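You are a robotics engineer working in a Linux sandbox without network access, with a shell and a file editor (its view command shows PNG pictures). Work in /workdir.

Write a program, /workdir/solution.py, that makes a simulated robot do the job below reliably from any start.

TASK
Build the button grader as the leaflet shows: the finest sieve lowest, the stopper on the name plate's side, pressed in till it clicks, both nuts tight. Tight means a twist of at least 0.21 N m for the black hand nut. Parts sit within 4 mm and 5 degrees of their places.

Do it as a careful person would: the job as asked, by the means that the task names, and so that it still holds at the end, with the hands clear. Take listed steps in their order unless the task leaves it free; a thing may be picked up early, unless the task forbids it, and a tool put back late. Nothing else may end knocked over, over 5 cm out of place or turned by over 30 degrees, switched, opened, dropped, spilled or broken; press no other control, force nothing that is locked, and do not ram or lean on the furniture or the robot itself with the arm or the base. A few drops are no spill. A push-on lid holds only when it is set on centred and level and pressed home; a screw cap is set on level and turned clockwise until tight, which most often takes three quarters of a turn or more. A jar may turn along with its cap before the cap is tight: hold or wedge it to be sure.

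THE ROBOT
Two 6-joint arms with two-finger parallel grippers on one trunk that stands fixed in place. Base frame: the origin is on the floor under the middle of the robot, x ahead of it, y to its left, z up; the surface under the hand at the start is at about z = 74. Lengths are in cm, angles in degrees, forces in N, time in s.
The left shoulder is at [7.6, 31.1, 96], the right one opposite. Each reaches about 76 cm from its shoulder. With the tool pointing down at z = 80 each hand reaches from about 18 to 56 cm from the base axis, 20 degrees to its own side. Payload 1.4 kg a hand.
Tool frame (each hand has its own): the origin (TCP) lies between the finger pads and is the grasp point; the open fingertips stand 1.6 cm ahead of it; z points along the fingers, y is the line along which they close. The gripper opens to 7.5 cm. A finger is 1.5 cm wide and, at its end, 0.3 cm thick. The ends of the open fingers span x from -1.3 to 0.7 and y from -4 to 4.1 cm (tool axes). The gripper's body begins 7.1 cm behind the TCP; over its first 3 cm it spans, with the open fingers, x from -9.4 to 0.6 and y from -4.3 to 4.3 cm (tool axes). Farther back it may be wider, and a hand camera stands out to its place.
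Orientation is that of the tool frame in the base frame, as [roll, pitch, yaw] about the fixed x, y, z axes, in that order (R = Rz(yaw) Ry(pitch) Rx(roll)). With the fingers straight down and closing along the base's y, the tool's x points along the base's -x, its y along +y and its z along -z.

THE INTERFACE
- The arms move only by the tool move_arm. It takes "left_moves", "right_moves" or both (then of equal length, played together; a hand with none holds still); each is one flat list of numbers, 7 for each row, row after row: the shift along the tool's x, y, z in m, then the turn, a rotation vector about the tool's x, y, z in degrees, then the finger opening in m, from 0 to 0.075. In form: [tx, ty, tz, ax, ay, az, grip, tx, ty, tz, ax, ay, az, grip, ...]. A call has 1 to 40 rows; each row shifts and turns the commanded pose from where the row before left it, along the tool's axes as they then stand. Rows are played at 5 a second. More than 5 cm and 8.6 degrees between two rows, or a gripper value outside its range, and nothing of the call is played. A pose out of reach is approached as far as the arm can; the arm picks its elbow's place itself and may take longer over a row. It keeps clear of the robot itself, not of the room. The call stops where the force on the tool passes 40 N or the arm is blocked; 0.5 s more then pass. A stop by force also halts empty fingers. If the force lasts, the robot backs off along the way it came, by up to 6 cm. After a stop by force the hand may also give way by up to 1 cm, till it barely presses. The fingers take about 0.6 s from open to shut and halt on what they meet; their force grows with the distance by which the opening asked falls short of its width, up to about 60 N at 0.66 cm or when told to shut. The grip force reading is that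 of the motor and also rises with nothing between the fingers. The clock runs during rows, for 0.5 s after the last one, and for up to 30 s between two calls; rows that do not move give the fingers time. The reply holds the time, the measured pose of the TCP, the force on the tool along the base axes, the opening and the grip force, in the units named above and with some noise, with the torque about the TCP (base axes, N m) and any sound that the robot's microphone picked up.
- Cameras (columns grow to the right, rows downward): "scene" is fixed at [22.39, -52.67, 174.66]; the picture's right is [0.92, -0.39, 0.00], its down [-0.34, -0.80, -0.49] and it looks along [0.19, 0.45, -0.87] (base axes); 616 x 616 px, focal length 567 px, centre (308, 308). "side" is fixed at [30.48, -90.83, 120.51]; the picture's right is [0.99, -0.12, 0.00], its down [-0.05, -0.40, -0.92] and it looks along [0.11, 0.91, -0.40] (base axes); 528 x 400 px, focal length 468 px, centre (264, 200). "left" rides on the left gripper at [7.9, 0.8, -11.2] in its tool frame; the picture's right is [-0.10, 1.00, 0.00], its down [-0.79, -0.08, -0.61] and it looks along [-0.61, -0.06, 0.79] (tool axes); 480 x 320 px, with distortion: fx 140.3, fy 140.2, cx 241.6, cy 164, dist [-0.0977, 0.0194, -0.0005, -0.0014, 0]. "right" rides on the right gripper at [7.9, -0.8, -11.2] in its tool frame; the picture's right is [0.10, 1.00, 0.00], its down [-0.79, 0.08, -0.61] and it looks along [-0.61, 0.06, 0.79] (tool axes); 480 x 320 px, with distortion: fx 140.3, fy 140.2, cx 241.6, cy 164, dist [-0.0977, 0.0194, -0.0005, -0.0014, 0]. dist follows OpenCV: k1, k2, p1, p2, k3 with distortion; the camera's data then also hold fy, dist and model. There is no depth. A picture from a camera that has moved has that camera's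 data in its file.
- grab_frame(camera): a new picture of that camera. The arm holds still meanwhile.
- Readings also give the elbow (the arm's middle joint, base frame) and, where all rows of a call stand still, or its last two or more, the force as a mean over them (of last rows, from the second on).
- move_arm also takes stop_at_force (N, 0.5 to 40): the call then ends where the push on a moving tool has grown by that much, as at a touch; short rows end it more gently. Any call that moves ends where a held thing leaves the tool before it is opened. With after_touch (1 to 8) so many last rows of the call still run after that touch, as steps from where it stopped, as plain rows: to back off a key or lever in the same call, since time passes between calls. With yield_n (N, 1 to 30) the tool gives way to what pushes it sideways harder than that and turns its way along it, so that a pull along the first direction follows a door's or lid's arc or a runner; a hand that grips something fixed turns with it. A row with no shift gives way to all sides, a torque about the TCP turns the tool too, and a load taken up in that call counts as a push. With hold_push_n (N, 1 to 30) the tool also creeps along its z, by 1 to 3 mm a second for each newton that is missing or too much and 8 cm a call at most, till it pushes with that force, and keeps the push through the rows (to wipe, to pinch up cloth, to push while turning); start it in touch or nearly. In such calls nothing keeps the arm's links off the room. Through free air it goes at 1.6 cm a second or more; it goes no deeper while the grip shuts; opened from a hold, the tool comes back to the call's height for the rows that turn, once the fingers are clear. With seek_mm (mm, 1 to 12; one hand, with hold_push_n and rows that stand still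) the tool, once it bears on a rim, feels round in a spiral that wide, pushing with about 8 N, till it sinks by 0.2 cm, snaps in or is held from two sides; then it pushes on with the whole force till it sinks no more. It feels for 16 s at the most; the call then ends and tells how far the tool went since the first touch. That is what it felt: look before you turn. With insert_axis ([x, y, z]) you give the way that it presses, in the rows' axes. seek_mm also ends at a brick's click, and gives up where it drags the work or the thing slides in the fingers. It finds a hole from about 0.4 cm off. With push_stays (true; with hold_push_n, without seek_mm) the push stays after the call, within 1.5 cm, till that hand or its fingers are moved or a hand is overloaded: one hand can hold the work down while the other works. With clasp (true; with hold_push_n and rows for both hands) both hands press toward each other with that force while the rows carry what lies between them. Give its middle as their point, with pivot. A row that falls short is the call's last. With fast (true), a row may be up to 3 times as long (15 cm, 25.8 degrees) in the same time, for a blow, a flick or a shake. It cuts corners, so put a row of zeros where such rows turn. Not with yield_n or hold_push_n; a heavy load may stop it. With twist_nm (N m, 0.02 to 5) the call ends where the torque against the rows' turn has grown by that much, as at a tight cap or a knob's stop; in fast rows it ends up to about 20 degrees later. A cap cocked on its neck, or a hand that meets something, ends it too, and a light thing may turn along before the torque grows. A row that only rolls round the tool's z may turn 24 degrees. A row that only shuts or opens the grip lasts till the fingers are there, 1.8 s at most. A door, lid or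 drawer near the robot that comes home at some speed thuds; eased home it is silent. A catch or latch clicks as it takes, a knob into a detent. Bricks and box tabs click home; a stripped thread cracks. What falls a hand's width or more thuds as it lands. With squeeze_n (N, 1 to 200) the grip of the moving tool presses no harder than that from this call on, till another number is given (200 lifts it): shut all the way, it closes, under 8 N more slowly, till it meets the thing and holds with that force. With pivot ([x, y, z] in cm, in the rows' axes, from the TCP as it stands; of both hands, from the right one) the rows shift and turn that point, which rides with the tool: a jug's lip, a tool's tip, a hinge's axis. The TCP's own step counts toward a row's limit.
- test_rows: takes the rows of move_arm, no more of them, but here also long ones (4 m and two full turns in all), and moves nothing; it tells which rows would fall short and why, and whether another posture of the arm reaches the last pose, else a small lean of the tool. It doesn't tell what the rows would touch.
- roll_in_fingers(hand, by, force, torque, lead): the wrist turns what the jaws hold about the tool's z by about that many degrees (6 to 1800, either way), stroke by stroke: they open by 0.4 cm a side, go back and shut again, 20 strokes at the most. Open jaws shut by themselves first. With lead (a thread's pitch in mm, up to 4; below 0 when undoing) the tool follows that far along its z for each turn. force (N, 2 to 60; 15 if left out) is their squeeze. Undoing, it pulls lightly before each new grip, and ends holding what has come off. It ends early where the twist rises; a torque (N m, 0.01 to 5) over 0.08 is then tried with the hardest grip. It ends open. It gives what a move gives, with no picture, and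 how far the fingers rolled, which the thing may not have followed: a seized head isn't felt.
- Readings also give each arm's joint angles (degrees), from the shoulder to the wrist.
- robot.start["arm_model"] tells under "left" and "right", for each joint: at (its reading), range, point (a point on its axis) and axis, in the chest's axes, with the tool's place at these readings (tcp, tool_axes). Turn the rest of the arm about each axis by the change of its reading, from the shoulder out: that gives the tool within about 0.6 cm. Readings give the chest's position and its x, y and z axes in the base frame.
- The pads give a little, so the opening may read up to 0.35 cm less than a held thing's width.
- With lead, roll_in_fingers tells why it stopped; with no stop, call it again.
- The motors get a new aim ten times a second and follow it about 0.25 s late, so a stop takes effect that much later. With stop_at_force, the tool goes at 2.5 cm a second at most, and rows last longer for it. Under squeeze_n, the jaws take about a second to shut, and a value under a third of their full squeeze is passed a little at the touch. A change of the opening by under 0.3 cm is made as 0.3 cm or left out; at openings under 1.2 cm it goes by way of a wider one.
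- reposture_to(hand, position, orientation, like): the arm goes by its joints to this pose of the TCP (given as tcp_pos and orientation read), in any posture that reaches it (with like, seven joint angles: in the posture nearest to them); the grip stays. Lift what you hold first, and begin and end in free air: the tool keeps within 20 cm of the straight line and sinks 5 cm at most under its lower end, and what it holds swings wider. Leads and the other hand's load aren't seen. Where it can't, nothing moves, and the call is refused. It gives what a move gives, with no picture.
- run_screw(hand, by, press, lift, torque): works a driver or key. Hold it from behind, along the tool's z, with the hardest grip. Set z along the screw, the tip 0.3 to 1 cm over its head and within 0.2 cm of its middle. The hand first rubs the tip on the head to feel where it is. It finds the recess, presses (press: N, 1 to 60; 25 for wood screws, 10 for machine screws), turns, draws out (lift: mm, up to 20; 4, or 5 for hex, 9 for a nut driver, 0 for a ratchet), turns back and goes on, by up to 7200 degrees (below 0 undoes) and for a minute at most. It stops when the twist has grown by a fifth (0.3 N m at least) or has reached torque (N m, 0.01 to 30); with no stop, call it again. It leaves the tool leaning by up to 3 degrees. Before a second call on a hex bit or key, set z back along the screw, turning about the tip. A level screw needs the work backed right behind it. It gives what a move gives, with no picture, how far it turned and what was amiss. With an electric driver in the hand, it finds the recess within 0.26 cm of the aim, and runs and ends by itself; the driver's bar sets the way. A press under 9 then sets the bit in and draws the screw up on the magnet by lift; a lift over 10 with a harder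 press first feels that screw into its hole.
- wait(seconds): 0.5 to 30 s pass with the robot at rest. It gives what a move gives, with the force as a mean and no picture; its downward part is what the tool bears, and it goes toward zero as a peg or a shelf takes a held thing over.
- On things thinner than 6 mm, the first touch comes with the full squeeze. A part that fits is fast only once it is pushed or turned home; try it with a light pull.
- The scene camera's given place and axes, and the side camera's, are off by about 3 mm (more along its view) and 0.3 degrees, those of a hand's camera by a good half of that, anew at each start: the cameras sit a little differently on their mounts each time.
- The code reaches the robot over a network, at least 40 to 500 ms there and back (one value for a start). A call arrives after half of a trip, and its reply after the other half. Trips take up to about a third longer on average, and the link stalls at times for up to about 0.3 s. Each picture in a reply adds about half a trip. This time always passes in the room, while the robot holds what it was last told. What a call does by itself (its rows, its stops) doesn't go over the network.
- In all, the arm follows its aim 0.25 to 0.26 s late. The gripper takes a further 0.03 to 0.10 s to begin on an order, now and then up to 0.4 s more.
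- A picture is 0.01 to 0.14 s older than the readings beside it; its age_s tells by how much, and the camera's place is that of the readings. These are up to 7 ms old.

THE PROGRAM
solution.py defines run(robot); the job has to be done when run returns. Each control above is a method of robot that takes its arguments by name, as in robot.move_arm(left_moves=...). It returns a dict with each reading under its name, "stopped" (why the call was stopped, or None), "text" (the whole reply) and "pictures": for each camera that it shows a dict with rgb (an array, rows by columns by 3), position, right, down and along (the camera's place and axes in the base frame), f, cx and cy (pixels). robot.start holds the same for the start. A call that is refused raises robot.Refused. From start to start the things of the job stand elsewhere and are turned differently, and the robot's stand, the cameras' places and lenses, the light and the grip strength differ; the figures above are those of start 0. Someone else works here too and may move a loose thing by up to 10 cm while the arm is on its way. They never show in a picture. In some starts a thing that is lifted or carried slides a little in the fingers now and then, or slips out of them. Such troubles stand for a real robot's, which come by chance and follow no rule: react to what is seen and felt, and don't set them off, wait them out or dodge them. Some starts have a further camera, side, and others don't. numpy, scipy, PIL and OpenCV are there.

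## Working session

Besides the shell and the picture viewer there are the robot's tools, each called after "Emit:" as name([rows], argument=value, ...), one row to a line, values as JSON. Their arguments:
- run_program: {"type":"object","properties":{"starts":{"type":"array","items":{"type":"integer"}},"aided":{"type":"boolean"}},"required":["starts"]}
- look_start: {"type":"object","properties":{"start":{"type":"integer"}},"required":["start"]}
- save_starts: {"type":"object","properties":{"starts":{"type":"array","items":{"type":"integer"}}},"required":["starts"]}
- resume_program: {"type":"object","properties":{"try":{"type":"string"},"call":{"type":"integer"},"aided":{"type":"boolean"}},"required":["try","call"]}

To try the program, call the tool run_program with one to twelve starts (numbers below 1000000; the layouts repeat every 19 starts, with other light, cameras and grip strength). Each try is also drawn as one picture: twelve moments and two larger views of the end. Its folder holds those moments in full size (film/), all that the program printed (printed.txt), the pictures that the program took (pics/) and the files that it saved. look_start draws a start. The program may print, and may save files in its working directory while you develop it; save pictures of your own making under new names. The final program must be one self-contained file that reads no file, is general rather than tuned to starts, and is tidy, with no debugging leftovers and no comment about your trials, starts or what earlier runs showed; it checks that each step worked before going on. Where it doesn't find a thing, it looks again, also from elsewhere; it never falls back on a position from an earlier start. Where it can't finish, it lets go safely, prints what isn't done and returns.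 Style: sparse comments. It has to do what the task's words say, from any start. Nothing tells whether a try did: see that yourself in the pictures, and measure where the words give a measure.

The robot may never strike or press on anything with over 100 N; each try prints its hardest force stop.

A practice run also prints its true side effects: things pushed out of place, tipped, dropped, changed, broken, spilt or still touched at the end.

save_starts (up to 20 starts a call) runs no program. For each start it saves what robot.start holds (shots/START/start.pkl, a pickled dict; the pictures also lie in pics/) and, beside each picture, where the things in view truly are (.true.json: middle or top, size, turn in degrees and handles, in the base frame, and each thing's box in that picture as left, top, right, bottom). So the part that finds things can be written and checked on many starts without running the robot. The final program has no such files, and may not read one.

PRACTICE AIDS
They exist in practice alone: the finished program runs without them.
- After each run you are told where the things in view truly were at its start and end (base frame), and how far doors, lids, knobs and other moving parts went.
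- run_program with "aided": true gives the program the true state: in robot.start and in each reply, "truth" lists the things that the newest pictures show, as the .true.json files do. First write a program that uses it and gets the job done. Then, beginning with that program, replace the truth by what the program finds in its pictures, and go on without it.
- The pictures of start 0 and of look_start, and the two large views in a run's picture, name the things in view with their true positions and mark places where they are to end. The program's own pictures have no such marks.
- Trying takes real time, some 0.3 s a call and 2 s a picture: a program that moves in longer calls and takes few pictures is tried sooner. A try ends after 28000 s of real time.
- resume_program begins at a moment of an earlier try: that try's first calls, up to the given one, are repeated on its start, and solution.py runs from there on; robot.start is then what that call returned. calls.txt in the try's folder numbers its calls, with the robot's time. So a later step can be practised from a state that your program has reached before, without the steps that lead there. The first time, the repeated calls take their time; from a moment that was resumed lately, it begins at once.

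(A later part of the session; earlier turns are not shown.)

```bash
cd /workdir; cat src/j_parts.py
```

```text
# ---------------------------------------------------------------- picking and placing

SEATS = [(kind, pose((0, 0, 3.3 + PITCH * k))) for k, kind in enumerate(TRAYS)] \
    + [("lid", pose((0, 0, 18.3))), ("stopper", pose((0, HOLE_Y, 18.85))), ("bar", pose((0, 0, ROD_SHOULDER)))] \
    + [(kind, pose((s * ROD_X, 0, z))) for kind, z in (("buffer", 22.7), ("nut", 23.7)) for s in (1, -1)]
# Heights over its seat: where a part that is out of line is stopped, and below which it has surely entered.
ENTRY = dict(dict.fromkeys(NESTING, (0.5, 0.25)), stopper=(0.8, 0.6), bar=(3.2, 2.85), buffer=(2.0, 1.65), nut=(1.0, 0.84))
# The gap under a part that counts as seated; the bar rocks on the lid's handle till the nuts are on.
PLAY = dict(dict.fromkeys(NESTING, 0.25), stopper=0.55, bar=0.9, buffer=0.65, nut=0.55)
# Offsets along the hand camera's line of sight, where it judges worst.
TRIALS = (0, 0, 0.2, -0.2, 0.4, -0.4)
HOVER = 4.5
PRESS = 27
CORNERS = np.array([(1, 1), (1, -1), (-1, 1), (-1, -1)])
# How a held thing may give in the fingers, along and about the tool's axes.
SLIDE = np.array([0.1, 0.03, 0.1, 0.3, 1.5, 0.3])
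Move = collections.namedtuple("Move", "cost arm pick place")


def spread(thing, shift, lean, turn, height=None):
    return np.array([shift, shift, shift if height is None else height, lean, lean, turn * (thing.shape.radius > 3)])


def seen(support, least=0.3):
    wanted, got = support
    return got > least * wanted + 1


def gap_under(thing, G):
    """How far the highest part of a thing is over its place."""
    off = inv(G) @ thing.W
    return off[2, 3] + np.abs(off[2, :2]) @ thing.shape.high[:2] * (thing.shape.radius > 3)


def tipped(corner, offset, height, lean):
    """A tray or lid over its seat with one corner of its foot lowest, and shifted toward that corner."""
    pivot, axis = np.r_[4.8 * corner, 0], unit(np.cross(UP, np.r_[corner, 0]))
    return pose(pivot + np.r_[offset * corner, height], rot(lean * axis)) @ pose(-pivot)


def cheapest(options):
    return min((entry[0] for entry in options.values()), default=np.inf)


def best_move(picks, places):
    moves = [Move(picks[key][0] + places[key][0], key[0], picks[key][1], places[key][1]) for key in picks if key in places]
    return min(moves, key=lambda move: move.cost, default=Move(np.inf, None, None, None))


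class Handler(Mover):
    def __init__(self, robot):
        super().__init__(robot)
        self.base, self.built, self.came_from = None, [], None

    @property
    def loose(self):
        return [thing for thing in self.world.things if thing.parent is None and thing is not self.base]

    @property
    def stack(self):
        return [thing for thing in self.built if thing.kind in NESTING]

    def goal(self, kind, seat):
        """A part's seat, shifted toward the middle of the part that it nests in."""
        if not self.stack or kind not in NESTING + ("stopper",):
            return self.base.W @ seat
        T = self.stack[-1].T
        return self.base.W @ flat(*T[:2, 3], 0, 0.6 * yaw_of(T)) @ seat

    def options(self, kind, W, things, rise=HOVER, turning=False, skews=(0,), push=0):
        """The ways in which either hand can hold a thing at W."""
        found = {}
        for arm in self.arms.values():
            planner = Planner(self.world, arm, things, False, push)
            costs = planner.stroke_costs(W, rise) if turning else planner.grasp_costs(kind, W, rise, skews)
            found.update({(arm, family): entry for family, entry in costs.items()})
        return found

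    def pick_options(self, thing):
        found = self.options(thing.kind, thing.W, self.others(thing))
        if cheapest(found) > 7 and thing.shape.radius > 3:
            found = self.options(thing.kind, thing.W, self.others(thing), skews=(0, 12, -12, 24, -24))
        return found

    def seat_options(self, kind, G, things):
        if kind == "stopper":
            things = [Body(thing.W, kind="handle") if thing.kind == "lid" else thing for thing in things]
        push = PRESS * (kind == "stopper" and not self.world.latched)
        return self.options(kind, G, things, ENTRY[kind][0] + 1.0, kind == "nut", push=push)

    def others(self, thing):
        return [other for other in self.world.things if other is not thing]

    def spots(self, thing, things, count):
        """Free places on the table, most of them where both hands reach."""
        planner, random, found = Planner(self.world, self.arms["left"], things, False), np.random.default_rng(len(self.built)), []
        for attempt in range(1500):
            centre = thing.W[:2, 3] if attempt % 3 == 2 else (36, 0)
            W = flat(*random.normal(centre, np.array([7, 12]) * (1 + attempt / 500)), TABLE, random.uniform(0, 360))
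            if 22 < W[0, 3] < 62 and planner.clear(thing.kind, W):
                found.append(W)
                if len(found) == count:
                    break
        return found

    def best_detour(self, thing, picks, places, later=(), keep_free=()):
        """The best place at which to set a thing down on its way, with the move that takes it there."""
        things, best = self.others(thing), (np.inf, None, None)
        for k, W in enumerate(self.spots(thing, things + list(keep_free), 40)):
            here = self.options(thing.kind, W, things + list(later))
            first = best_move(picks, here)
            onward = best_move(here, places).cost if places else cheapest(here)
            cost = first.cost + min(onward, 40 + 0.3 * norm(W[:2, 3] - (36, 0)))
            if cost < best[0]:
                best = (cost, first, W)
            if k >= 12 and best[0] < cheapest(picks) + 12:
                break
        return best

    def sight(self, arm, thing, sigma, *cameras):
        """Measures a thing anew; returns its support."""
        self.belief.loosen(thing, sigma)
        return self.world.look(arm.name, *cameras)[1][thing]

    def forget(self, thing):
        if thing in self.built or thing is self.base and self.built:
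            return
        self.world.things.remove(thing)
        if thing is not self.base:
            G = self.goal(*SEATS[len(self.built)])
            self.world.lost[thing.kind] = G if norm((G - thing.W)[:2, 3]) < 1.5 else thing.W

    def lose(self, thing, why):
        self.forget(thing)
        raise Trouble(f"the {thing.kind} {why}")

    def pick(self, thing, move):
        """Takes a thing, whose axes are first renamed to suit the grasp at its goal."""
        arm, grasp, world = move.arm, move.place, self.world
        approach = askew(grasp.T, move.pick.skew)
        doubt = spread(thing, 0.15, 0.1, 0.6, 0.02) if on_table(thing.W) else spread(thing, 0.5, 2.5, 2.5)
        world.hang(thing, None, thing.W @ move.pick.T @ inv(grasp.T), doubt)
        self.rest(world.other(arm))
        world.views.clear()
        arm.failed.append(coordinates(thing.W @ approach))
        self.travel(arm, over(thing.W @ approach, HOVER), move.pick.opening)
        for height in (2.3, 0):
            support = self.sight(arm, thing, spread(thing, 0.05, 0, 0.2, 0), *["scene"] * (not on_table(thing.W)))
            if not seen(support) or height and (on_table(thing.W) or on_side(thing.W)) and world.has_rival(thing):
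                self.lose(thing, "is not where it was")
            self.reach(arm, over(thing.W @ approach, height), 0.12 + 0.04 * height)
        self.grip(arm, 0, 6 if thing.kind == "buffer" else 200)
        if abs(arm.width - grasp.width) > 0.4:
            self.lose(thing, "was not gripped")
        thing.T = thing.W @ approach @ inv(grasp.T)
        self.sight(arm, thing, np.maximum(spread(thing, 0.15, 0.15, 1.8, 0.015) * (1 + abs(move.pick.skew) / 10), doubt))
        arm.held, self.came_from = thing, thing.W
        world.hang(thing, arm.hand, thing.W, spread(thing, 0.06, 1.0, 0.7))
        arm.failed.pop()
        arm.unsettle(2)
        self.withdraw(arm, HOVER - 0.5)
        self.check_hold(arm)

    def check_hold(self, arm, *cameras, share=1.0):
        """Measures how the held thing lies in the fingers."""
        thing, world = arm.held, self.world
        if arm.width < 0.4:
            arm.held = None
            self.lose(thing, "has slipped out")
        if thing.shape.radius > 3:
            self.belief.loosen(thing, share * SLIDE, about=arm.hand)
        else:
            self.belief.loosen(thing, spread(thing, 0.04 * share ** 2, share, 0, 0.15 * share))
        views, support = world.look(arm.name, *cameras)
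        if share == 1 and thing.shape.radius > 3 and not seen(support[thing], 0.6):
            own, twin = Belief(), Body(thing.T, arm.hand, thing.kind)
            own.reset(twin, np.zeros(6))
            own.loosen(twin, 4 * SLIDE, about=arm.hand)
            wanted, got = own.fit(views, [twin], self.others(thing) + [twin, arm.hand], WIDE)[twin]
            if got > support[thing][1] + 0.2 * wanted:
                thing.T = twin.T
                self.belief.loosen(thing, 2 * SLIDE, about=arm.hand)
                support = self.belief.fit(views, world.things, world.scene, NARROW)
        return support[thing]

    def carry(self, arm, G, height):
        self.travel(arm, raised(G, height) @ inv(arm.held.T))
        self.check_hold(arm, "scene")
        if not seen(sum(self.world.support[thing] for thing in [self.base] + self.built), 0.25):
            self.lose(self.base, "is not where it was")

    def let_go(self, arm, parent):
        thing, arm.held = arm.held, None
        if thing:
            self.world.hang(thing, parent, thing.W, spread(thing, 0.08, 0.6, 0.8))
        self.grip(arm, min(arm.width + 1.7, 7.5))
        arm.unsettle(2)

    def withdraw(self, arm, height=3.2):
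        """Draws the hand up, and tips it as far as it must to stay within the joints' range."""
        place = coordinates((over if arm.place[2] < SHELF_TOP else raised)(arm.hand.W, height))
        T = tool_poses(place + np.outer((0, 3, -3, 6, -6, 9, -9, 12), (0, 0, 0, 0, 1, 0)))
        self.slide(arm, T[np.argmax(np.minimum(slack(arm.angles(T)), 0))], 0.5)

    def set_down(self, arm, W):
        thing = arm.held
        self.travel(arm, raised(W, 3) @ inv(thing.T))
        self.check_hold(arm, "scene")
        self.reach(arm, raised(W, 0.7) @ inv(thing.T), 0.25)
        self.slide(arm, raised(W, -0.15) @ inv(thing.T), 0.2, False)
        self.let_go(arm, None)
        self.world.hang(thing, None, flat(*thing.W[:2, 3], TABLE, yaw_of(thing.W)), spread(thing, 0.2, 0.1, 1.5, 0.02))
        self.withdraw(arm)
        if not seen(self.sight(arm, thing, np.zeros(6))):
            self.lose(thing, "did not stay where it was set down")

    def set_upright(self, thing):
        """Takes a part that lies on its side, and sets it down turned so far that it falls onto its foot."""
        things, lean = self.others(thing), 40 if thing.kind == "bar" else 22
        upward = flat(0, 0, 0, np.degrees(np.arctan2(-thing.W[2, 0], thing.W[2, 1])))
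        options = [grasp._replace(T=upward @ grasp.T) for grasp in side_grasps(thing.kind)]
        leaning = pose(thing.shape.high[1] * np.sin(np.radians(lean)) * UP, rot((lean, 0, 0))) @ inv(upward)
        spots = np.reshape(self.spots(thing, things, 40), (-1, 4, 4)) @ leaning
        best = (np.inf, None, None, None)
        for arm, grasp in itertools.product(self.arms.values(), options):
            planner, T = Planner(self.world, arm, things, False), thing.W @ grasp.T[None]
            cost = grasp.cost + planner.pose_costs(grasp.opening, T, over(T, HOVER))[0]
            if cost < best[0] and len(spots):
                costs = cost + planner.pose_costs(grasp.width + 0.5, raised(spots, 0.3) @ grasp.T, raised(spots, 3) @ grasp.T)
                best = min(best, (costs.min(), arm, grasp, spots[costs.argmin()]), key=lambda entry: entry[0])
        cost, arm, grasp, W = best
        if not arm:
            raise Trouble(f"found no way to set the {thing.kind} upright")
        self.pick(thing, Move(cost, arm, grasp, grasp))
        self.travel(arm, raised(W, 3) @ inv(thing.T))
        self.check_hold(arm, "scene")
        self.reach(arm, raised(W, 0.2) @ inv(thing.T), 0.25)
        self.let_go(arm, None)
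        self.slide(arm, arm.hand.W @ pose((0, 0, -3)))
        self.lose(thing, "lay on its side and was turned back")

    def plan_fetch(self, kind, seat, detours=0):
        """The cost of bringing a part to its seat, the part, the first move and, if it goes by the table, the place."""
        parts = [thing for thing in self.loose if thing.kind == kind]
        parts = [thing for thing in parts if not on_table(thing.W)] or parts
        places = self.seat_options(kind, self.goal(kind, seat), self.others(parts[0]))
        picks = {thing: self.pick_options(thing) for thing in parts}
        thing = min(parts, key=lambda part: (best_move(picks[part], places).cost, cheapest(picks[part])))
        move = best_move(picks[thing], places)
        if move.cost > cheapest(picks[thing]) + cheapest(places) + 5 + 4 * detours:
            cost, first, W = self.best_detour(thing, picks[thing], places)
            if cost + 3 < move.cost:
                return cost, thing, first, W
        return move.cost, thing, move, None

    def fetch(self, kind, seat, plan):
        for detours in range(1, 5):
            _, thing, move, W = plan
            if not move.arm:
                break
            self.pick(thing, move)
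            if W is None:
                return move.arm
            self.set_down(move.arm, W)
            plan = self.plan_fetch(kind, seat, detours)
        raise Trouble(f"found no way to bring the {kind} to its seat")

    def wiggle(self, arm, G, radius, turn, rows=24):
        """Leads the held thing round a place in a dying spiral."""
        k = np.arange(rows + 1)
        ways = np.c_[radius * np.cos(0.8 * k), radius * np.sin(0.8 * k), 0 * k, turn * np.sin(1.15 * k)] * (1 - k[:, None] / rows)
        self.play(arm, [arm.angles(G @ flat(*way) @ inv(arm.held.T)) for way in ways], False)

    def middle(self):
        """The middle of the base; once both nuts are on, the point between them, which is seen from as near as the lid."""
        nuts = [thing.T[:2, 3] for thing in self.built if thing.kind == "nut"]
        return np.mean(nuts, 0) if len(nuts) == 2 else np.zeros(2)

    def worst_offset(self, top, seat):
        offsets = np.array([thing.T[:2, 3] for thing in self.stack] + [(inv(self.base.W @ seat) @ top.W)[:2, 3]])
        return max(offsets - self.middle(), key=norm)

    def centre(self, arm, thing, seat, within=0.26):
        """Works the stack into line by its top part, which the hand grips."""
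        for _ in range(3):
            worst = self.worst_offset(thing, seat)
            if norm(worst) < within:
                break
            top = Body(inv(arm.hand.W) @ thing.W, arm.hand, thing.kind)
            for share in (-0.06 * len(self.stack), 0.05):
                G = self.base.W @ flat(*self.middle() + share * np.clip(worst / 0.25, -1, 1), 0) @ seat
                way = unit((G - top.W)[:3, 3] * (1, 1, 0))
                for push in (0.5, 1.5, 3, 4.5, 6):
                    down = 0.7 + 8 * np.clip(gap_under(top, G) - 0.1, 0, 0.3)
                    self.play(arm, [arm.angles(G @ inv(top.T))] * 2, False, push * way - down * UP)
                    if (G - top.W)[:3, 3] @ way < 0.08:
                        break
            self.play(arm, [arm.linkage.q] * 2, False)
            self.measure_stack(arm, 0.15)

    def loosen_stack(self, shift):
        for thing in self.stack:
            self.belief.loosen(thing, spread(thing, shift, 0, 4 * shift, 0))

    def measure_stack(self, arm, shift):
        self.loosen_stack(shift)
        if arm.held:
            self.check_hold(arm, "scene")
        else:
            self.world.look(arm.name, "scene")

    def nest(self, arm, seat):
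        """Dips one corner of a tray or lid into the opening, draws it against both walls, and lays it level."""
        thing = arm.held

        def aim(*tip):
            return self.goal(thing.kind, seat) @ tipped(corner, *tip) @ inv(thing.T)

        self.carry(arm, self.goal(thing.kind, seat), 2.0)
        G, tried = self.goal(thing.kind, seat), np.zeros(4)
        for _ in range(6):
            stages = [np.array([G @ tipped(corner, *tip) @ inv(thing.T) for corner in CORNERS])
                      for tip in ((-0.3, 1.2, 4.5), (0.25, 0.1, 4.5))]
            costs = np.minimum(Planner(self.world, arm).pose_costs(arm.width, *stages), 30)
            k = np.argmin(costs + tried + 5 * CORNERS @ (inv(self.base.W) @ G)[:2, 3])
            corner, tried[k] = CORNERS[k], tried[k] + 3
            for _ in range(3):
                self.reach(arm, aim(-0.35, 1.1, 4.5))
                self.check_hold(arm, "scene", share=0.3)
                if arm.trim(aim(-0.35, 1.1, 4.5), EVEN)[1] < 0.25:
                    break
            self.slide(arm, aim(-0.35, 0.0, 4.5), 0.15, False)
            way = [aim(*tip) for tip in ((0.25, 0.0, 4.5), (0.25, -0.15, 2), (0.2, -0.25, 0), (0, -0.2, 0))]
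            self.play(arm, arm.route(np.repeat(coordinates(np.array(way)), 2, 0), 0.15), False)
            for wiggled in (False, True):
                self.measure_stack(arm, 0.05)
                if gap_under(thing, self.goal(thing.kind, seat)) < 0.3:
                    return self.centre(arm, thing, seat)
                if not wiggled:
                    self.wiggle(arm, raised(self.goal(thing.kind, seat), -0.15), 0.4, 2.5)
            self.slide(arm, raised(arm.hand.W, 1.4), 0.3)
        raise Trouble(f"the {thing.kind} would not go in")

    def enter(self, arm, seat):
        """Lines the held part up in free air and lowers it; where it lands on a rim, feels round and tries close by."""
        thing = arm.held
        blocked, entered = ENTRY[thing.kind]
        weights = (1, 1, 0.4, 0.05, 0.05, 0.16 if thing.kind == "bar" else 0.02)

        def aim(height):
            G = self.goal(thing.kind, seat)
            return shifted(G, trial * unit((G - arm.camera.W)[:3, 3] * (1, 1, 0)) + height * UP)

        self.carry(arm, self.goal(thing.kind, seat), blocked + 1.2)
        for k, trial in enumerate(TRIALS):
            for _ in range(4):
                self.reach(arm, aim(blocked + 0.5) @ inv(thing.T), 0.07, weights)
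                self.check_hold(arm, *["scene"] * (k > 0), share=0.3)
                if arm.trim(aim(blocked + 0.5) @ inv(thing.T), weights)[1] < 0.12:
                    break
            q = arm.trim(aim(entered - 0.35) @ inv(thing.T), weights)[0]
            self.play(arm, np.linspace(arm.linkage.q, q, 5)[1:], False)
            for wiggled in (False, True):
                self.check_hold(arm, share=0.3)
                if gap_under(thing, self.goal(thing.kind, seat)) < entered:
                    off = (self.goal(thing.kind, seat) - thing.W)[:3, 3] * (1, 1, 0)
                    thing.T = inv(arm.hand.W) @ shifted(thing.W, off * np.clip(1 - 0.1 / (norm(off) + 1e-6), 0, 1))
                    return
                if not wiggled:
                    self.wiggle(arm, aim(entered - 0.2), 0.3, 1.2)
            self.slide(arm, aim(blocked + 0.9) @ inv(thing.T), 0.3, False)
        raise Trouble(f"the {thing.kind} would not go in")

    def seated(self, thing, seat):
        G = self.goal(thing.kind, seat)
        off = inv(G) @ thing.W
        turned = thing.shape.radius > 3 and abs(yaw_of(off)) > 3
        return gap_under(thing, G) < PLAY[thing.kind] and norm(off[:2, 3]) < 0.4 and not turned

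    def sits(self, arm, thing, seat):
        """Checks a part that was let go, which may have dropped the last bit onto its seat."""
        wanted, got = support = self.sight(arm, thing, spread(thing, 0.03, 0.2, 0.2), "scene")
        if not self.seated(thing, seat):
            W = thing.W
            self.world.hang(thing, self.base, self.goal(thing.kind, seat), spread(thing, 0.2, 1, 1.5))
            support = self.sight(arm, thing, np.zeros(6), "scene")
            if support[1] / (support[0] + 1) < got / (wanted + 1) - 0.02:
                self.world.hang(thing, self.base, W, spread(thing, 0.2, 1, 1.5))
        return seen(support, 0.1 if thing.kind == "buffer" else 0.3) and self.seated(thing, seat)
```

```bash
cd /workdir; cat src/k_base.py src/l_job.py
```

```text
# ---------------------------------------------------------------- drawing the base near

GYRATION, DRAG = 10.0, 6.0
PULLS = np.array([(s, length * np.cos(a), length * np.sin(a)) for s in (1, -1) for length in (4, 8)
                  for a in np.radians(np.arange(0, 360, 30))])
# Heading off the line toward the other rod, and tilt, of a hand that takes a rod low down.
ROD_GRASPS = np.array(list(itertools.product(range(-66, 67, 22), (63, 72))), float)
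ROD_HEIGHT = 8.5


def flats(B):
    """Poses on the table from an array of x, y and yaw."""
    return tool_poses(np.stack(np.broadcast_arrays(B[..., 0], B[..., 1], TABLE, B[..., 2], 0, 0), -1)) * (-1, 1, -1, 1)


def dragged(B, pulls, steps=4):
    """The places that a base slides through while one of its rods is pulled."""
    way = [B]
    for _ in range(steps):
        turn = np.radians(way[-1][..., 2])
        lever = ROD_X * pulls[..., :1] * np.stack([-np.sin(turn), np.cos(turn)], -1)
        step = pulls[..., 1:] / steps
        spin = (lever * step).sum(-1, keepdims=True) / (GYRATION ** 2 + ROD_X ** 2)
        way.append(way[-1] + np.concatenate([step - spin * lever, np.degrees(spin)], -1))
    return np.stack(np.broadcast_arrays(*way), -2)


def rod_grasps(B, end):
    """Tool poses that hold the rod at one end of a base."""
    B, end = B[..., None, :], np.asarray(end)[..., None]
    turn = np.radians(B[..., 2])
    return tool_poses(np.stack(np.broadcast_arrays(
        B[..., 0] + end * ROD_X * np.cos(turn), B[..., 1] + end * ROD_X * np.sin(turn), TABLE + ROD_HEIGHT,
        B[..., 2] + 90 + 90 * end + ROD_GRASPS[:, 0], ROD_GRASPS[:, 1], 0), -1))


def intrusion(B, P):
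    """How deep the deepest of the points lies inside each base's outline."""
    W = flats(B)
    local = np.einsum("...ni,...ij->...nj", P[:, :2] - W[..., None, :2, 3], W[..., :2, :2])
    return (SHAPES["base"].high[:2] - np.abs(local)).min(-1).max(-1)


class Hauler(Handler):
    def top_cost(self, B):
        """How awkward the bar and the nuts would be with the base at each place."""
        W, arms = flats(B), self.arms.values()
        options = [grasp for grasp in grasps("bar") if grasp.family[0] in (10, 20, 30, 40) and grasp.family[1] in (-2, 0)]
        T = raised(W, ROD_SHOULDER + 4.2)[:, None] @ np.array([grasp.T for grasp in options])
        q = np.array([arm.rough_angles(T) for arm in arms])
        bar = 6 * shortfall(slack(q), 0, 14) + np.square(q[..., 4:] / (55, 100)).sum(-1) + [grasp.cost for grasp in options]
        cost = np.minimum(bar.min((0, 2)), 12) + 0.06 * np.abs(B[:, 1] - np.median([thing.W[1, 3] for thing in self.loose]))
        for end in (1, -1):
            rod = W[:, :2, 3] + end * ROD_X * W[:, :2, 0]
            away = np.min([norm(rod - arm.origin[:2, 3]) for arm in arms], 0)
            cost += np.clip(away - 43, 0, 4) ** 2 / 8 + np.maximum(away - 47, 0) + np.maximum(33 - away, 0)
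        return cost + sum(self.shadow_cost(W, thing) for thing in self.loose if thing.kind not in TRAYS)

    def shadow_cost(self, W, thing):
        """How much the base would be in the way of an arm that reaches low for a far part."""
        berths = [np.zeros(len(W))]
        for arm in self.arms.values():
            line = (thing.W - arm.origin)[:2, 3]
            posts = np.array([W[:, :2, 3] + end * ROD_X * W[:, :2, 0] for end in (1, 0, -1)]) - arm.origin[:2, 3]
            apart = norm(posts - np.clip(posts @ line / (line @ line), 0, 1)[..., None] * line) - [[0], [6.5], [0]]
            berths.append(apart.min(0) + np.maximum(58 - norm(line), 0) - np.maximum(norm(line) - 68, 0) * 3)
        return 2 * np.clip((8.5 - np.max(berths, 0)) / 3, 0, 2) ** 2

    def plan_pulls(self, banned):
        """A beam search for the pulls that bring the base well within reach; returns them with the places passed."""
        start = np.array([*self.base.W[:2, 3], yaw_of(self.base.W)])
        outline = np.array([(x, y, 0, 1) for x in (-11.5, -4, 4, 11.5) for y in (-7, 0, 7)]).T
        parts = [apply(thing.W, thing.shape.points[thing.shape.rank < 20 / len(thing.shape.rank)]) for thing in self.loose]
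        B, effort, hits, pulls = start[None], np.zeros(1), np.zeros((1, len(parts)), bool), np.zeros((1, 0), int)
        best = (self.top_cost(B)[0] - 1, pulls[0])
        for level in range(6):
            before, pull = np.divmod(np.arange(len(B) * len(PULLS)), len(PULLS))
            way = dragged(B[before], PULLS[pull])[:, ::2]
            margin = lookup(self.world.table, np.swapaxes(flats(way) @ outline, -1, -2)).min(-1)
            T = rod_grasps(way[:, ::2], PULLS[pull, :1])
            ease = np.max([slack(arm.rough_angles(T)).min(1) for arm in self.arms.values()], (0, 2))
            keep = (margin[:, 1:].min(1) >= np.minimum(margin[:, 0], 3)) & (ease > 4) & ~(np.isin(pull, banned) & (level == 0))
            if not keep.any():
                break
            before, pull, way = before[keep], pull[keep], way[keep]
            hits = hits[before] | np.array([intrusion(way[:, 1:], P).max(1) > -1.5 for P in parts]).T
            B, pulls = way[:, -1], np.c_[pulls[before], pull]
            effort = effort[before] + 0.3 + 0.03 * norm(PULLS[pull, 1:]) + shortfall(ease[keep], 3, 12)
            total = self.top_cost(B) + effort + 0.8 * hits.sum(1)
            order = np.argsort(total)
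            order = order[np.sort(np.unique((B[order] / (2.5, 2.5, 12)).round(), axis=0, return_index=True)[1])[:30]]
            if total[order[0]] < best[0]:
                best = (total[order[0]], pulls[order[0]])
            B, effort, hits, pulls = B[order], effort[order], hits[order], pulls[order]
        places = [start]
        for pull in best[1]:
            places += list(dragged(places[-1], PULLS[pull])[1:])
        return best[1], np.array(places)

    def stand_ins(self, B):
        base = Body(flats(B), kind="base")
        return [base] + [Body(thing.T, base, thing.kind) for thing in self.built]

    def pull(self, pull, way):
        """Takes a rod low down and draws it; returns False where no hand can."""
        ends = rod_grasps(way[[0, -1]], pull[0])
        back = ends[0].copy()
        back[:, :2, 3] -= 4.5 * unit(back[:, :2, 2])
        costs = {arm: Planner(self.world, arm, neighbour=False).pose_costs(3.4, ends[0], back)
                 + Planner(self.world, arm, self.loose, False).pose_costs(3.4, ends[1]) for arm in self.arms.values()}
        arm = min(costs, key=lambda arm: costs[arm].min())
        k, base = costs[arm].argmin(), self.base
        if np.isinf(costs[arm][k]):
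            return False
        grasp, ready = inv(base.W) @ ends[0][k], inv(base.W) @ back[k]
        self.rest(self.world.other(arm))
        self.travel(arm, base.W @ ready, 3.4)
        if not seen(self.sight(arm, base, spread(base, 0.05, 0, 0.2, 0))):
            self.lose(base, "is not where it was")
        self.reach(arm, base.W @ ready, 0.3)
        self.reach(arm, base.W @ grasp, 0.2)
        self.grip(arm, 0, 35)
        if abs(arm.width - 1.35) > 0.4:
            raise Trouble("the rod was not gripped")
        lead = arm.lead.copy()
        for B in way[1:]:
            arm.unsettle(2)
            self.play(arm, arm.route([coordinates(flats(B) @ grasp)], 0.25), force=DRAG * unit(np.r_[pull[1:], 0]))
            W = arm.hand.W @ inv(grasp)
            rod = apply(W, (pull[0] * ROD_X, 0, ROD_HEIGHT))[:2] - apply(base.W, (pull[0] * ROD_X, 0, 0))[:2]
            now = dragged(np.array([*base.W[:2, 3], yaw_of(base.W)]), np.r_[pull[0], rod])[-1]
            self.world.hang(base, None, flats(now), spread(base, 0.4, 0.15, 3, 0.02))
            self.loosen_stack(0.05)
            self.world.look(arm.name, "scene")
        arm.lead = lead
        self.play(arm, [arm.linkage.q] * 3, False)
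        self.grip(arm, 3.4)
        self.slide(arm, shifted(arm.hand.W, np.r_[-4.5 * unit(arm.hand.W[:2, 2]), 0]))
        if not seen(self.sight(arm, base, spread(base, 0.2, 0.05, 1, 0), "scene")):
            self.lose(base, "did not follow the pull")
        return True

    def shut_in(self, thing, later):
        """Whether a part that is easily picked now would be hard to pick beside the moved base."""
        if norm((thing.W - later[0].W)[:2, 3]) > 28:
            return False
        then = cheapest(self.options(thing.kind, thing.W, later + [other for other in self.loose if other is not thing]))
        return then > 8 and then > cheapest(self.pick_options(thing)) + 4

    def set_aside(self, thing, way):
        picks, later = self.pick_options(thing), self.stand_ins(way[-1])
        seat = next(seat for kind, seat in SEATS[len(self.built):] if kind == thing.kind)
        places = self.seat_options(thing.kind, later[0].W @ seat, later) if thing.kind == "bar" else {}
        _, move, W = self.best_detour(thing, picks, places, later, [Body(flats(B), kind="base") for B in way]) \
            if picks else (0, None, None)
        if move:
            self.pick(thing, move)
            self.set_down(move.arm, W)
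        return move is not None

    def draw_near(self):
        """Walks the base, rod by rod, to where the hands can work on its top; parts in the way are set aside first."""
        banned, moved = [], []
        for _ in range(30):
            pulls, way = self.plan_pulls(banned)
            if not len(pulls):
                return
            near = [thing for thing in self.loose if intrusion(way[1:5], apply(thing.W, thing.shape.points)).max() > -1.2]
            hidden = (thing for thing in self.loose if thing not in moved and self.shut_in(thing, self.stand_ins(way[-1])))
            thing = near[0] if near else next(hidden, None)
            moved.append(thing)
            if not (thing and self.set_aside(thing, way)):
                banned = [] if not near and self.pull(PULLS[pulls[0]], way[:5]) else banned + [pulls[0]]


# ---------------------------------------------------------------- the job

THREAD = 0.125
TIGHT = 0.43
IN_LID = inv(dict(SEATS)["lid"]) @ dict(SEATS)["stopper"]


class Builder(Hauler):
    def __init__(self, robot):
        super().__init__(robot)
        self.finished, self.begun, self.setbacks = False, None, 0

    def tie(self, stopper):
        """A stopper that has clicked goes with the lid."""
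        lid = self.stack[-1]
        self.world.hang(stopper, lid, lid.W @ IN_LID, spread(stopper, 0.03, 0, 0))

    def press(self, arm, T):
        """Pushes down on the stopper ever harder, till it clicks."""
        q = arm.angles(T)
        for push in range(3, 37, 3):
            self.play(arm, [q] * 2, False, -push * UP)
            if self.world.latched:
                break
        self.play(arm, [q] * (push // 3 + 2), False)

    def press_held(self, arm, seat):
        stopper = arm.held
        self.play(arm, [arm.angles(self.goal("stopper", seat) @ inv(stopper.T))] * 3, False, -3 * UP)
        self.check_hold(arm, share=0.3)
        self.press(arm, self.goal("stopper", seat) @ inv(stopper.T))
        if self.world.latched:
            arm.held = None
            self.tie(stopper)
            self.measure_stack(arm, 0.1)
            self.centre(arm, stopper, seat)

    def press_with_tips(self, stopper, seat):
        tips = raised(np.array([grasp.T for grasp in grasps("stopper")]), 1.15)
        T = self.goal("stopper", seat) @ tips
        costs = {arm: Planner(self.world, arm, self.others(stopper), False, PRESS).pose_costs(0.5, raised(T, 0.3), raised(T, 2.5))
                 for arm in self.arms.values()}
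        arm = min(costs, key=lambda arm: costs[arm].min())
        k = costs[arm].argmin()
        if np.isinf(costs[arm][k]):
            raise Trouble("no hand reaches the stopper")
        arm.failed.append(coordinates(T[k]))
        self.rest(self.world.other(arm))
        self.travel(arm, raised(T[k], 2.5), 0.5)
        self.sight(arm, stopper, spread(stopper, 0.05, 0.5, 0))
        T = self.goal("stopper", seat) @ tips[k]
        self.reach(arm, raised(T, 0.6))
        self.press(arm, T)
        self.withdraw(arm)
        return arm

    def turn(self, arm, nut, grasp, start, end, step=7, sink=0.0, free=False, **options):
        angles = np.linspace(start, end, int(abs(end - start) / step) + 2)[1:]
        return self.play(arm, [arm.angles(raised(nut.W, -sink) @ flat(0, 0, 0, a) @ grasp) for a in angles], free, **options)

    def start_nut(self, arm, seat):
        """Turns the nut that the hand holds on its rod as far as the wrist goes."""
        nut, G = arm.held, self.goal("nut", seat)
        held = inv(nut.T)
        T = G @ flat(0, 0, gap_under(nut, G), yaw_of(inv(G) @ nut.W))
        for sweep in range(0, 120, 10):
            if slack(arm.angles(T @ flat(0, 0, 0, -sweep - 10) @ held)) < 3:
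                break
        self.turn(arm, Body(T), held, 0, -sweep, 5, 0.25)

    def wind(self, arm, nut, grasp, at, end):
        """Turns on in small steps while the nut resists; returns the angle reached and whether the nut is tight."""
        twists = [0.3, 0.3]
        while at > end - 4 and max(twists[-3:]) > 0.2:
            self.turn(arm, nut, grasp, at, at - 3, 1.5)
            at -= 3
            twists.append(arm.torque[2])
            if np.mean(twists[-2:]) > TIGHT and len(twists) > 3:
                return at, True
        return at, False

    def run_down(self, nut, seat):
        """Screws a nut down stroke by stroke and tightens it."""
        G = self.goal("nut", seat)
        self.world.hang(nut, self.base, G @ flat(0, 0, gap_under(nut, G)), spread(nut, 0.03, 0.3, 0, 0.06))
        strokes = self.options("nut", nut.W, self.others(nut), 0.3, True)
        if not strokes:
            raise Trouble("no hand can turn the nut")
        (arm, _), (_, grasp, sweep) = min(strokes.items(), key=lambda item: item[1][0])
        self.rest(self.world.other(arm))
        self.travel(arm, raised(nut.W @ grasp.T, 2), 4.4)
        for stroke in range(int(3600 / sweep)):
            if stroke % 4 == 0:
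                self.belief.loosen(self.base, spread(self.base, 0.03, 0, 0.15, 0))
                if not seen(self.sight(arm, nut, spread(nut, 0, 0, 0, 0.04))):
                    self.lose(nut, "is not on its rod")
            self.reach(arm, nut.W @ grasp.T, 0.22)
            arm.grip = 0
            stopped = self.turn(arm, nut, grasp.T, 0, -sweep, sink=0.1, twist_nm=0.25)
            at, tight = float(np.clip(wrap(yaw_of(inv(nut.W) @ arm.hand.W @ inv(grasp.T))), -sweep, 0)), False
            if stopped or arm.torque[2] > 0.25:
                at, tight = self.wind(arm, nut, grasp.T, at, -sweep)
                self.turn(arm, nut, grasp.T, at, at + 2)
            nut.T = raised(nut.T, THREAD * at / 360)
            if tight:
                self.grip(arm, 4.4)
                self.withdraw(arm, 2)
                return arm
            arm.grip = 4.4
            self.turn(arm, nut, grasp.T, at, 0, free=True)
        raise Trouble("the nut did not come tight")

    def put_in(self, kind, seat):
        plan = self.plan_fetch(kind, seat)
        if kind in TRAYS and on_table(plan[1].W) and (plan[0] > 12 or self.setbacks > 2):
            self.draw_near()
            plan = self.plan_fetch(kind, seat)
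        arm = self.fetch(kind, seat, plan)
        thing = arm.held
        (self.nest if kind in NESTING else self.enter)(arm, seat)
        self.begun = thing
        if kind == "nut":
            self.start_nut(arm, seat)
        elif kind == "stopper":
            self.press_held(arm, seat)
        elif kind in ("bar", "buffer"):
            self.play(arm, arm.route([coordinates(raised(self.goal(kind, seat), -0.1) @ inv(thing.T))], 0.3), False, -2 * UP)
            self.play(arm, [arm.linkage.q], False)
            self.check_hold(arm, share=0.5)
        self.let_go(arm, self.base)
        self.withdraw(arm)
        return arm

    def install(self, kind, seat):
        """Puts the next part in, or goes on with one that is already there, and checks it."""
        arm = self.arms["left"] if self.begun else self.put_in(kind, seat)
        thing = self.begun
        if kind == "nut":
            arm = self.run_down(thing, seat)
        elif kind == "stopper" and not self.world.latched:
            arm = self.press_with_tips(thing, seat)
        sits = self.sits(arm, thing, seat)
        if not (self.world.latched if kind == "stopper" else sits):
            if kind != "nut":
                self.begun = None
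                self.world.hang(thing, None, thing.W, spread(thing, 0.1, 1, 1))
            raise Trouble(f"the {kind} does not sit in its place")
        self.begun = None
        self.built.append(thing)

    def true_up(self):
        """Looks whether the stack has crept, and works it back into line by the stopper."""
        stopper, seat = self.world.all("stopper")[0], dict(SEATS)["stopper"]
        if not self.world.latched:
            self.press_with_tips(stopper, seat)
        self.tie(stopper)
        for lift in (0, 3, 6):
            places = self.seat_options("stopper", raised(stopper.W, lift), self.others(stopper))
            _, arm, _, grasp = best_move(places, places)
            if arm:
                break
        else:
            raise Trouble("no hand comes near the stopper")
        self.rest(self.world.other(arm))
        self.travel(arm, raised(stopper.W @ grasp.T, 1.8 + lift), grasp.opening)
        for allowed in (0.24, 0.28, 0.32, 0.37):
            self.measure_stack(arm, 0.15)
            if not self.world.latched:
                raise Trouble("the stopper has come loose")
            if norm(self.worst_offset(stopper, seat)) < allowed:
                return
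            if lift:
                continue
            self.reach(arm, stopper.W @ grasp.T, 0.12)
            self.grip(arm, 0, 15)
            if abs(arm.width - grasp.width) > 0.4:
                raise Trouble("the stopper was not gripped")
            self.measure_stack(arm, 0.1)
            self.centre(arm, stopper, seat, 0.2)
            self.let_go(arm, None)
            self.withdraw(arm, 1.8)
        raise Trouble("the stack stands out of line")

    def find(self, kind):
        """Looks for all missing things, and for one of this kind from ever more places."""
        world = self.world

        def found():
            return any(thing not in self.built for thing in world.all(kind))

        if len(world.things) < sum(KIT.values()):
            world.look("scene", *HANDS)
            world.search(KIT, 8, 1.4)
        lookouts = [(arm, mirrored(arm, place)) for place in SURVEY for arm in self.arms.values()]
        lookouts.sort(key=lambda entry: norm(entry[1][:2] + (8, 0) - world.lost.get(kind, flat(40, 0, 0))[:2, 3]))
        for k, (arm, place) in enumerate(lookouts):
            if found():
                return
            with contextlib.suppress(NoWay):
                self.rest(world.other(arm))
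                self.travel(arm, tool_poses(place))
                world.look(arm.name, *["scene"] * (k % 3 == 2))
                world.search([kind], 12, max(1.3 - 0.1 * k, 1))
        if not found():
            raise Trouble(f"cannot find the {kind}")

    def put_back(self, arm):
        thing = arm.held
        self.withdraw(arm, 4 if arm.place[2] > TABLE + 8 else 1)
        spots = self.spots(thing, self.others(thing), 60)
        T = np.reshape(spots, (-1, 4, 4)) @ inv(thing.T)
        costs = Planner(self.world, arm).pose_costs(arm.width + 1.7, T, over(T, 3))
        if np.isfinite(costs).any():
            with contextlib.suppress(NoWay):
                return self.set_down(arm, spots[costs.argmin()])
        self.set_down(arm, self.came_from)

    def recover(self):
        """Empties the hands and draws them back; what slipped out of them is looked for anew."""
        for arm in self.arms.values():
            if arm.held and arm.width < 0.4:
                self.forget(arm.held)
                arm.held = None
            if arm.held in self.built + [self.begun] and arm.held:
                self.let_go(arm, self.base)
            elif arm.held:
                self.put_back(arm)
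            elif arm.grip == 0:
                self.grip(arm, min(arm.width + 2, 7.5))
        for arm in self.arms.values():
            if norm(arm.place - mirrored(arm, REST)) > 6:
                self.withdraw(arm, 3 if self.setbacks < 3 else 1)
                self.world.look(arm.name)
                self.rest(arm)

    def step(self):
        for arm in self.arms.values():
            if arm.adrift:
                self.rest(arm)
        if len(self.built) == len(SEATS):
            self.true_up()
            self.finished = True
            return
        kind, seat = SEATS[len(self.built)]
        if not self.world.all("base"):
            self.find("base")
        self.base = self.world.all("base")[0]
        self.find(kind)
        if self.begun not in self.world.things:
            self.begun = None
        for thing in self.loose:
            if thing.kind == kind and kind not in NESTING and on_side(thing.W):
                self.set_upright(thing)
            if thing.kind == kind and not self.begun and self.seated(thing, raised(seat, 0.3 * (kind == "nut"))):
                self.begun = thing
                self.world.hang(thing, self.base, thing.W, spread(thing, 0.2, 1, 1.5))
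        if kind == "lid" and not self.begun:
            self.draw_near()
        self.install(kind, seat)

    def build(self):
        self.survey()
        while not self.finished:
            try:
                if self.setbacks:
                    self.recover()
                self.step()
                self.setbacks = 0
            except Trouble as trouble:
                print("Setback:", trouble)
                self.setbacks += 1
                if self.setbacks > 5:
                    raise
        for arm in self.arms.values():
            self.rest(arm)

    def give_up(self, why):
        print("Stopped:", why)
        left = [kind for kind, _ in SEATS[len(self.built):]]
        print("Not done:", "fitting " + ", ".join(left) if left else "the last check of the stack")
        for _ in range(3):
            with contextlib.suppress(Trouble, self.robot.Refused):
                return self.recover()


def run(robot):
    builder = Builder(robot)
    try:
        builder.build()
        print("The button grader is built.")
    except Exception as why:
        builder.give_up(why)
```

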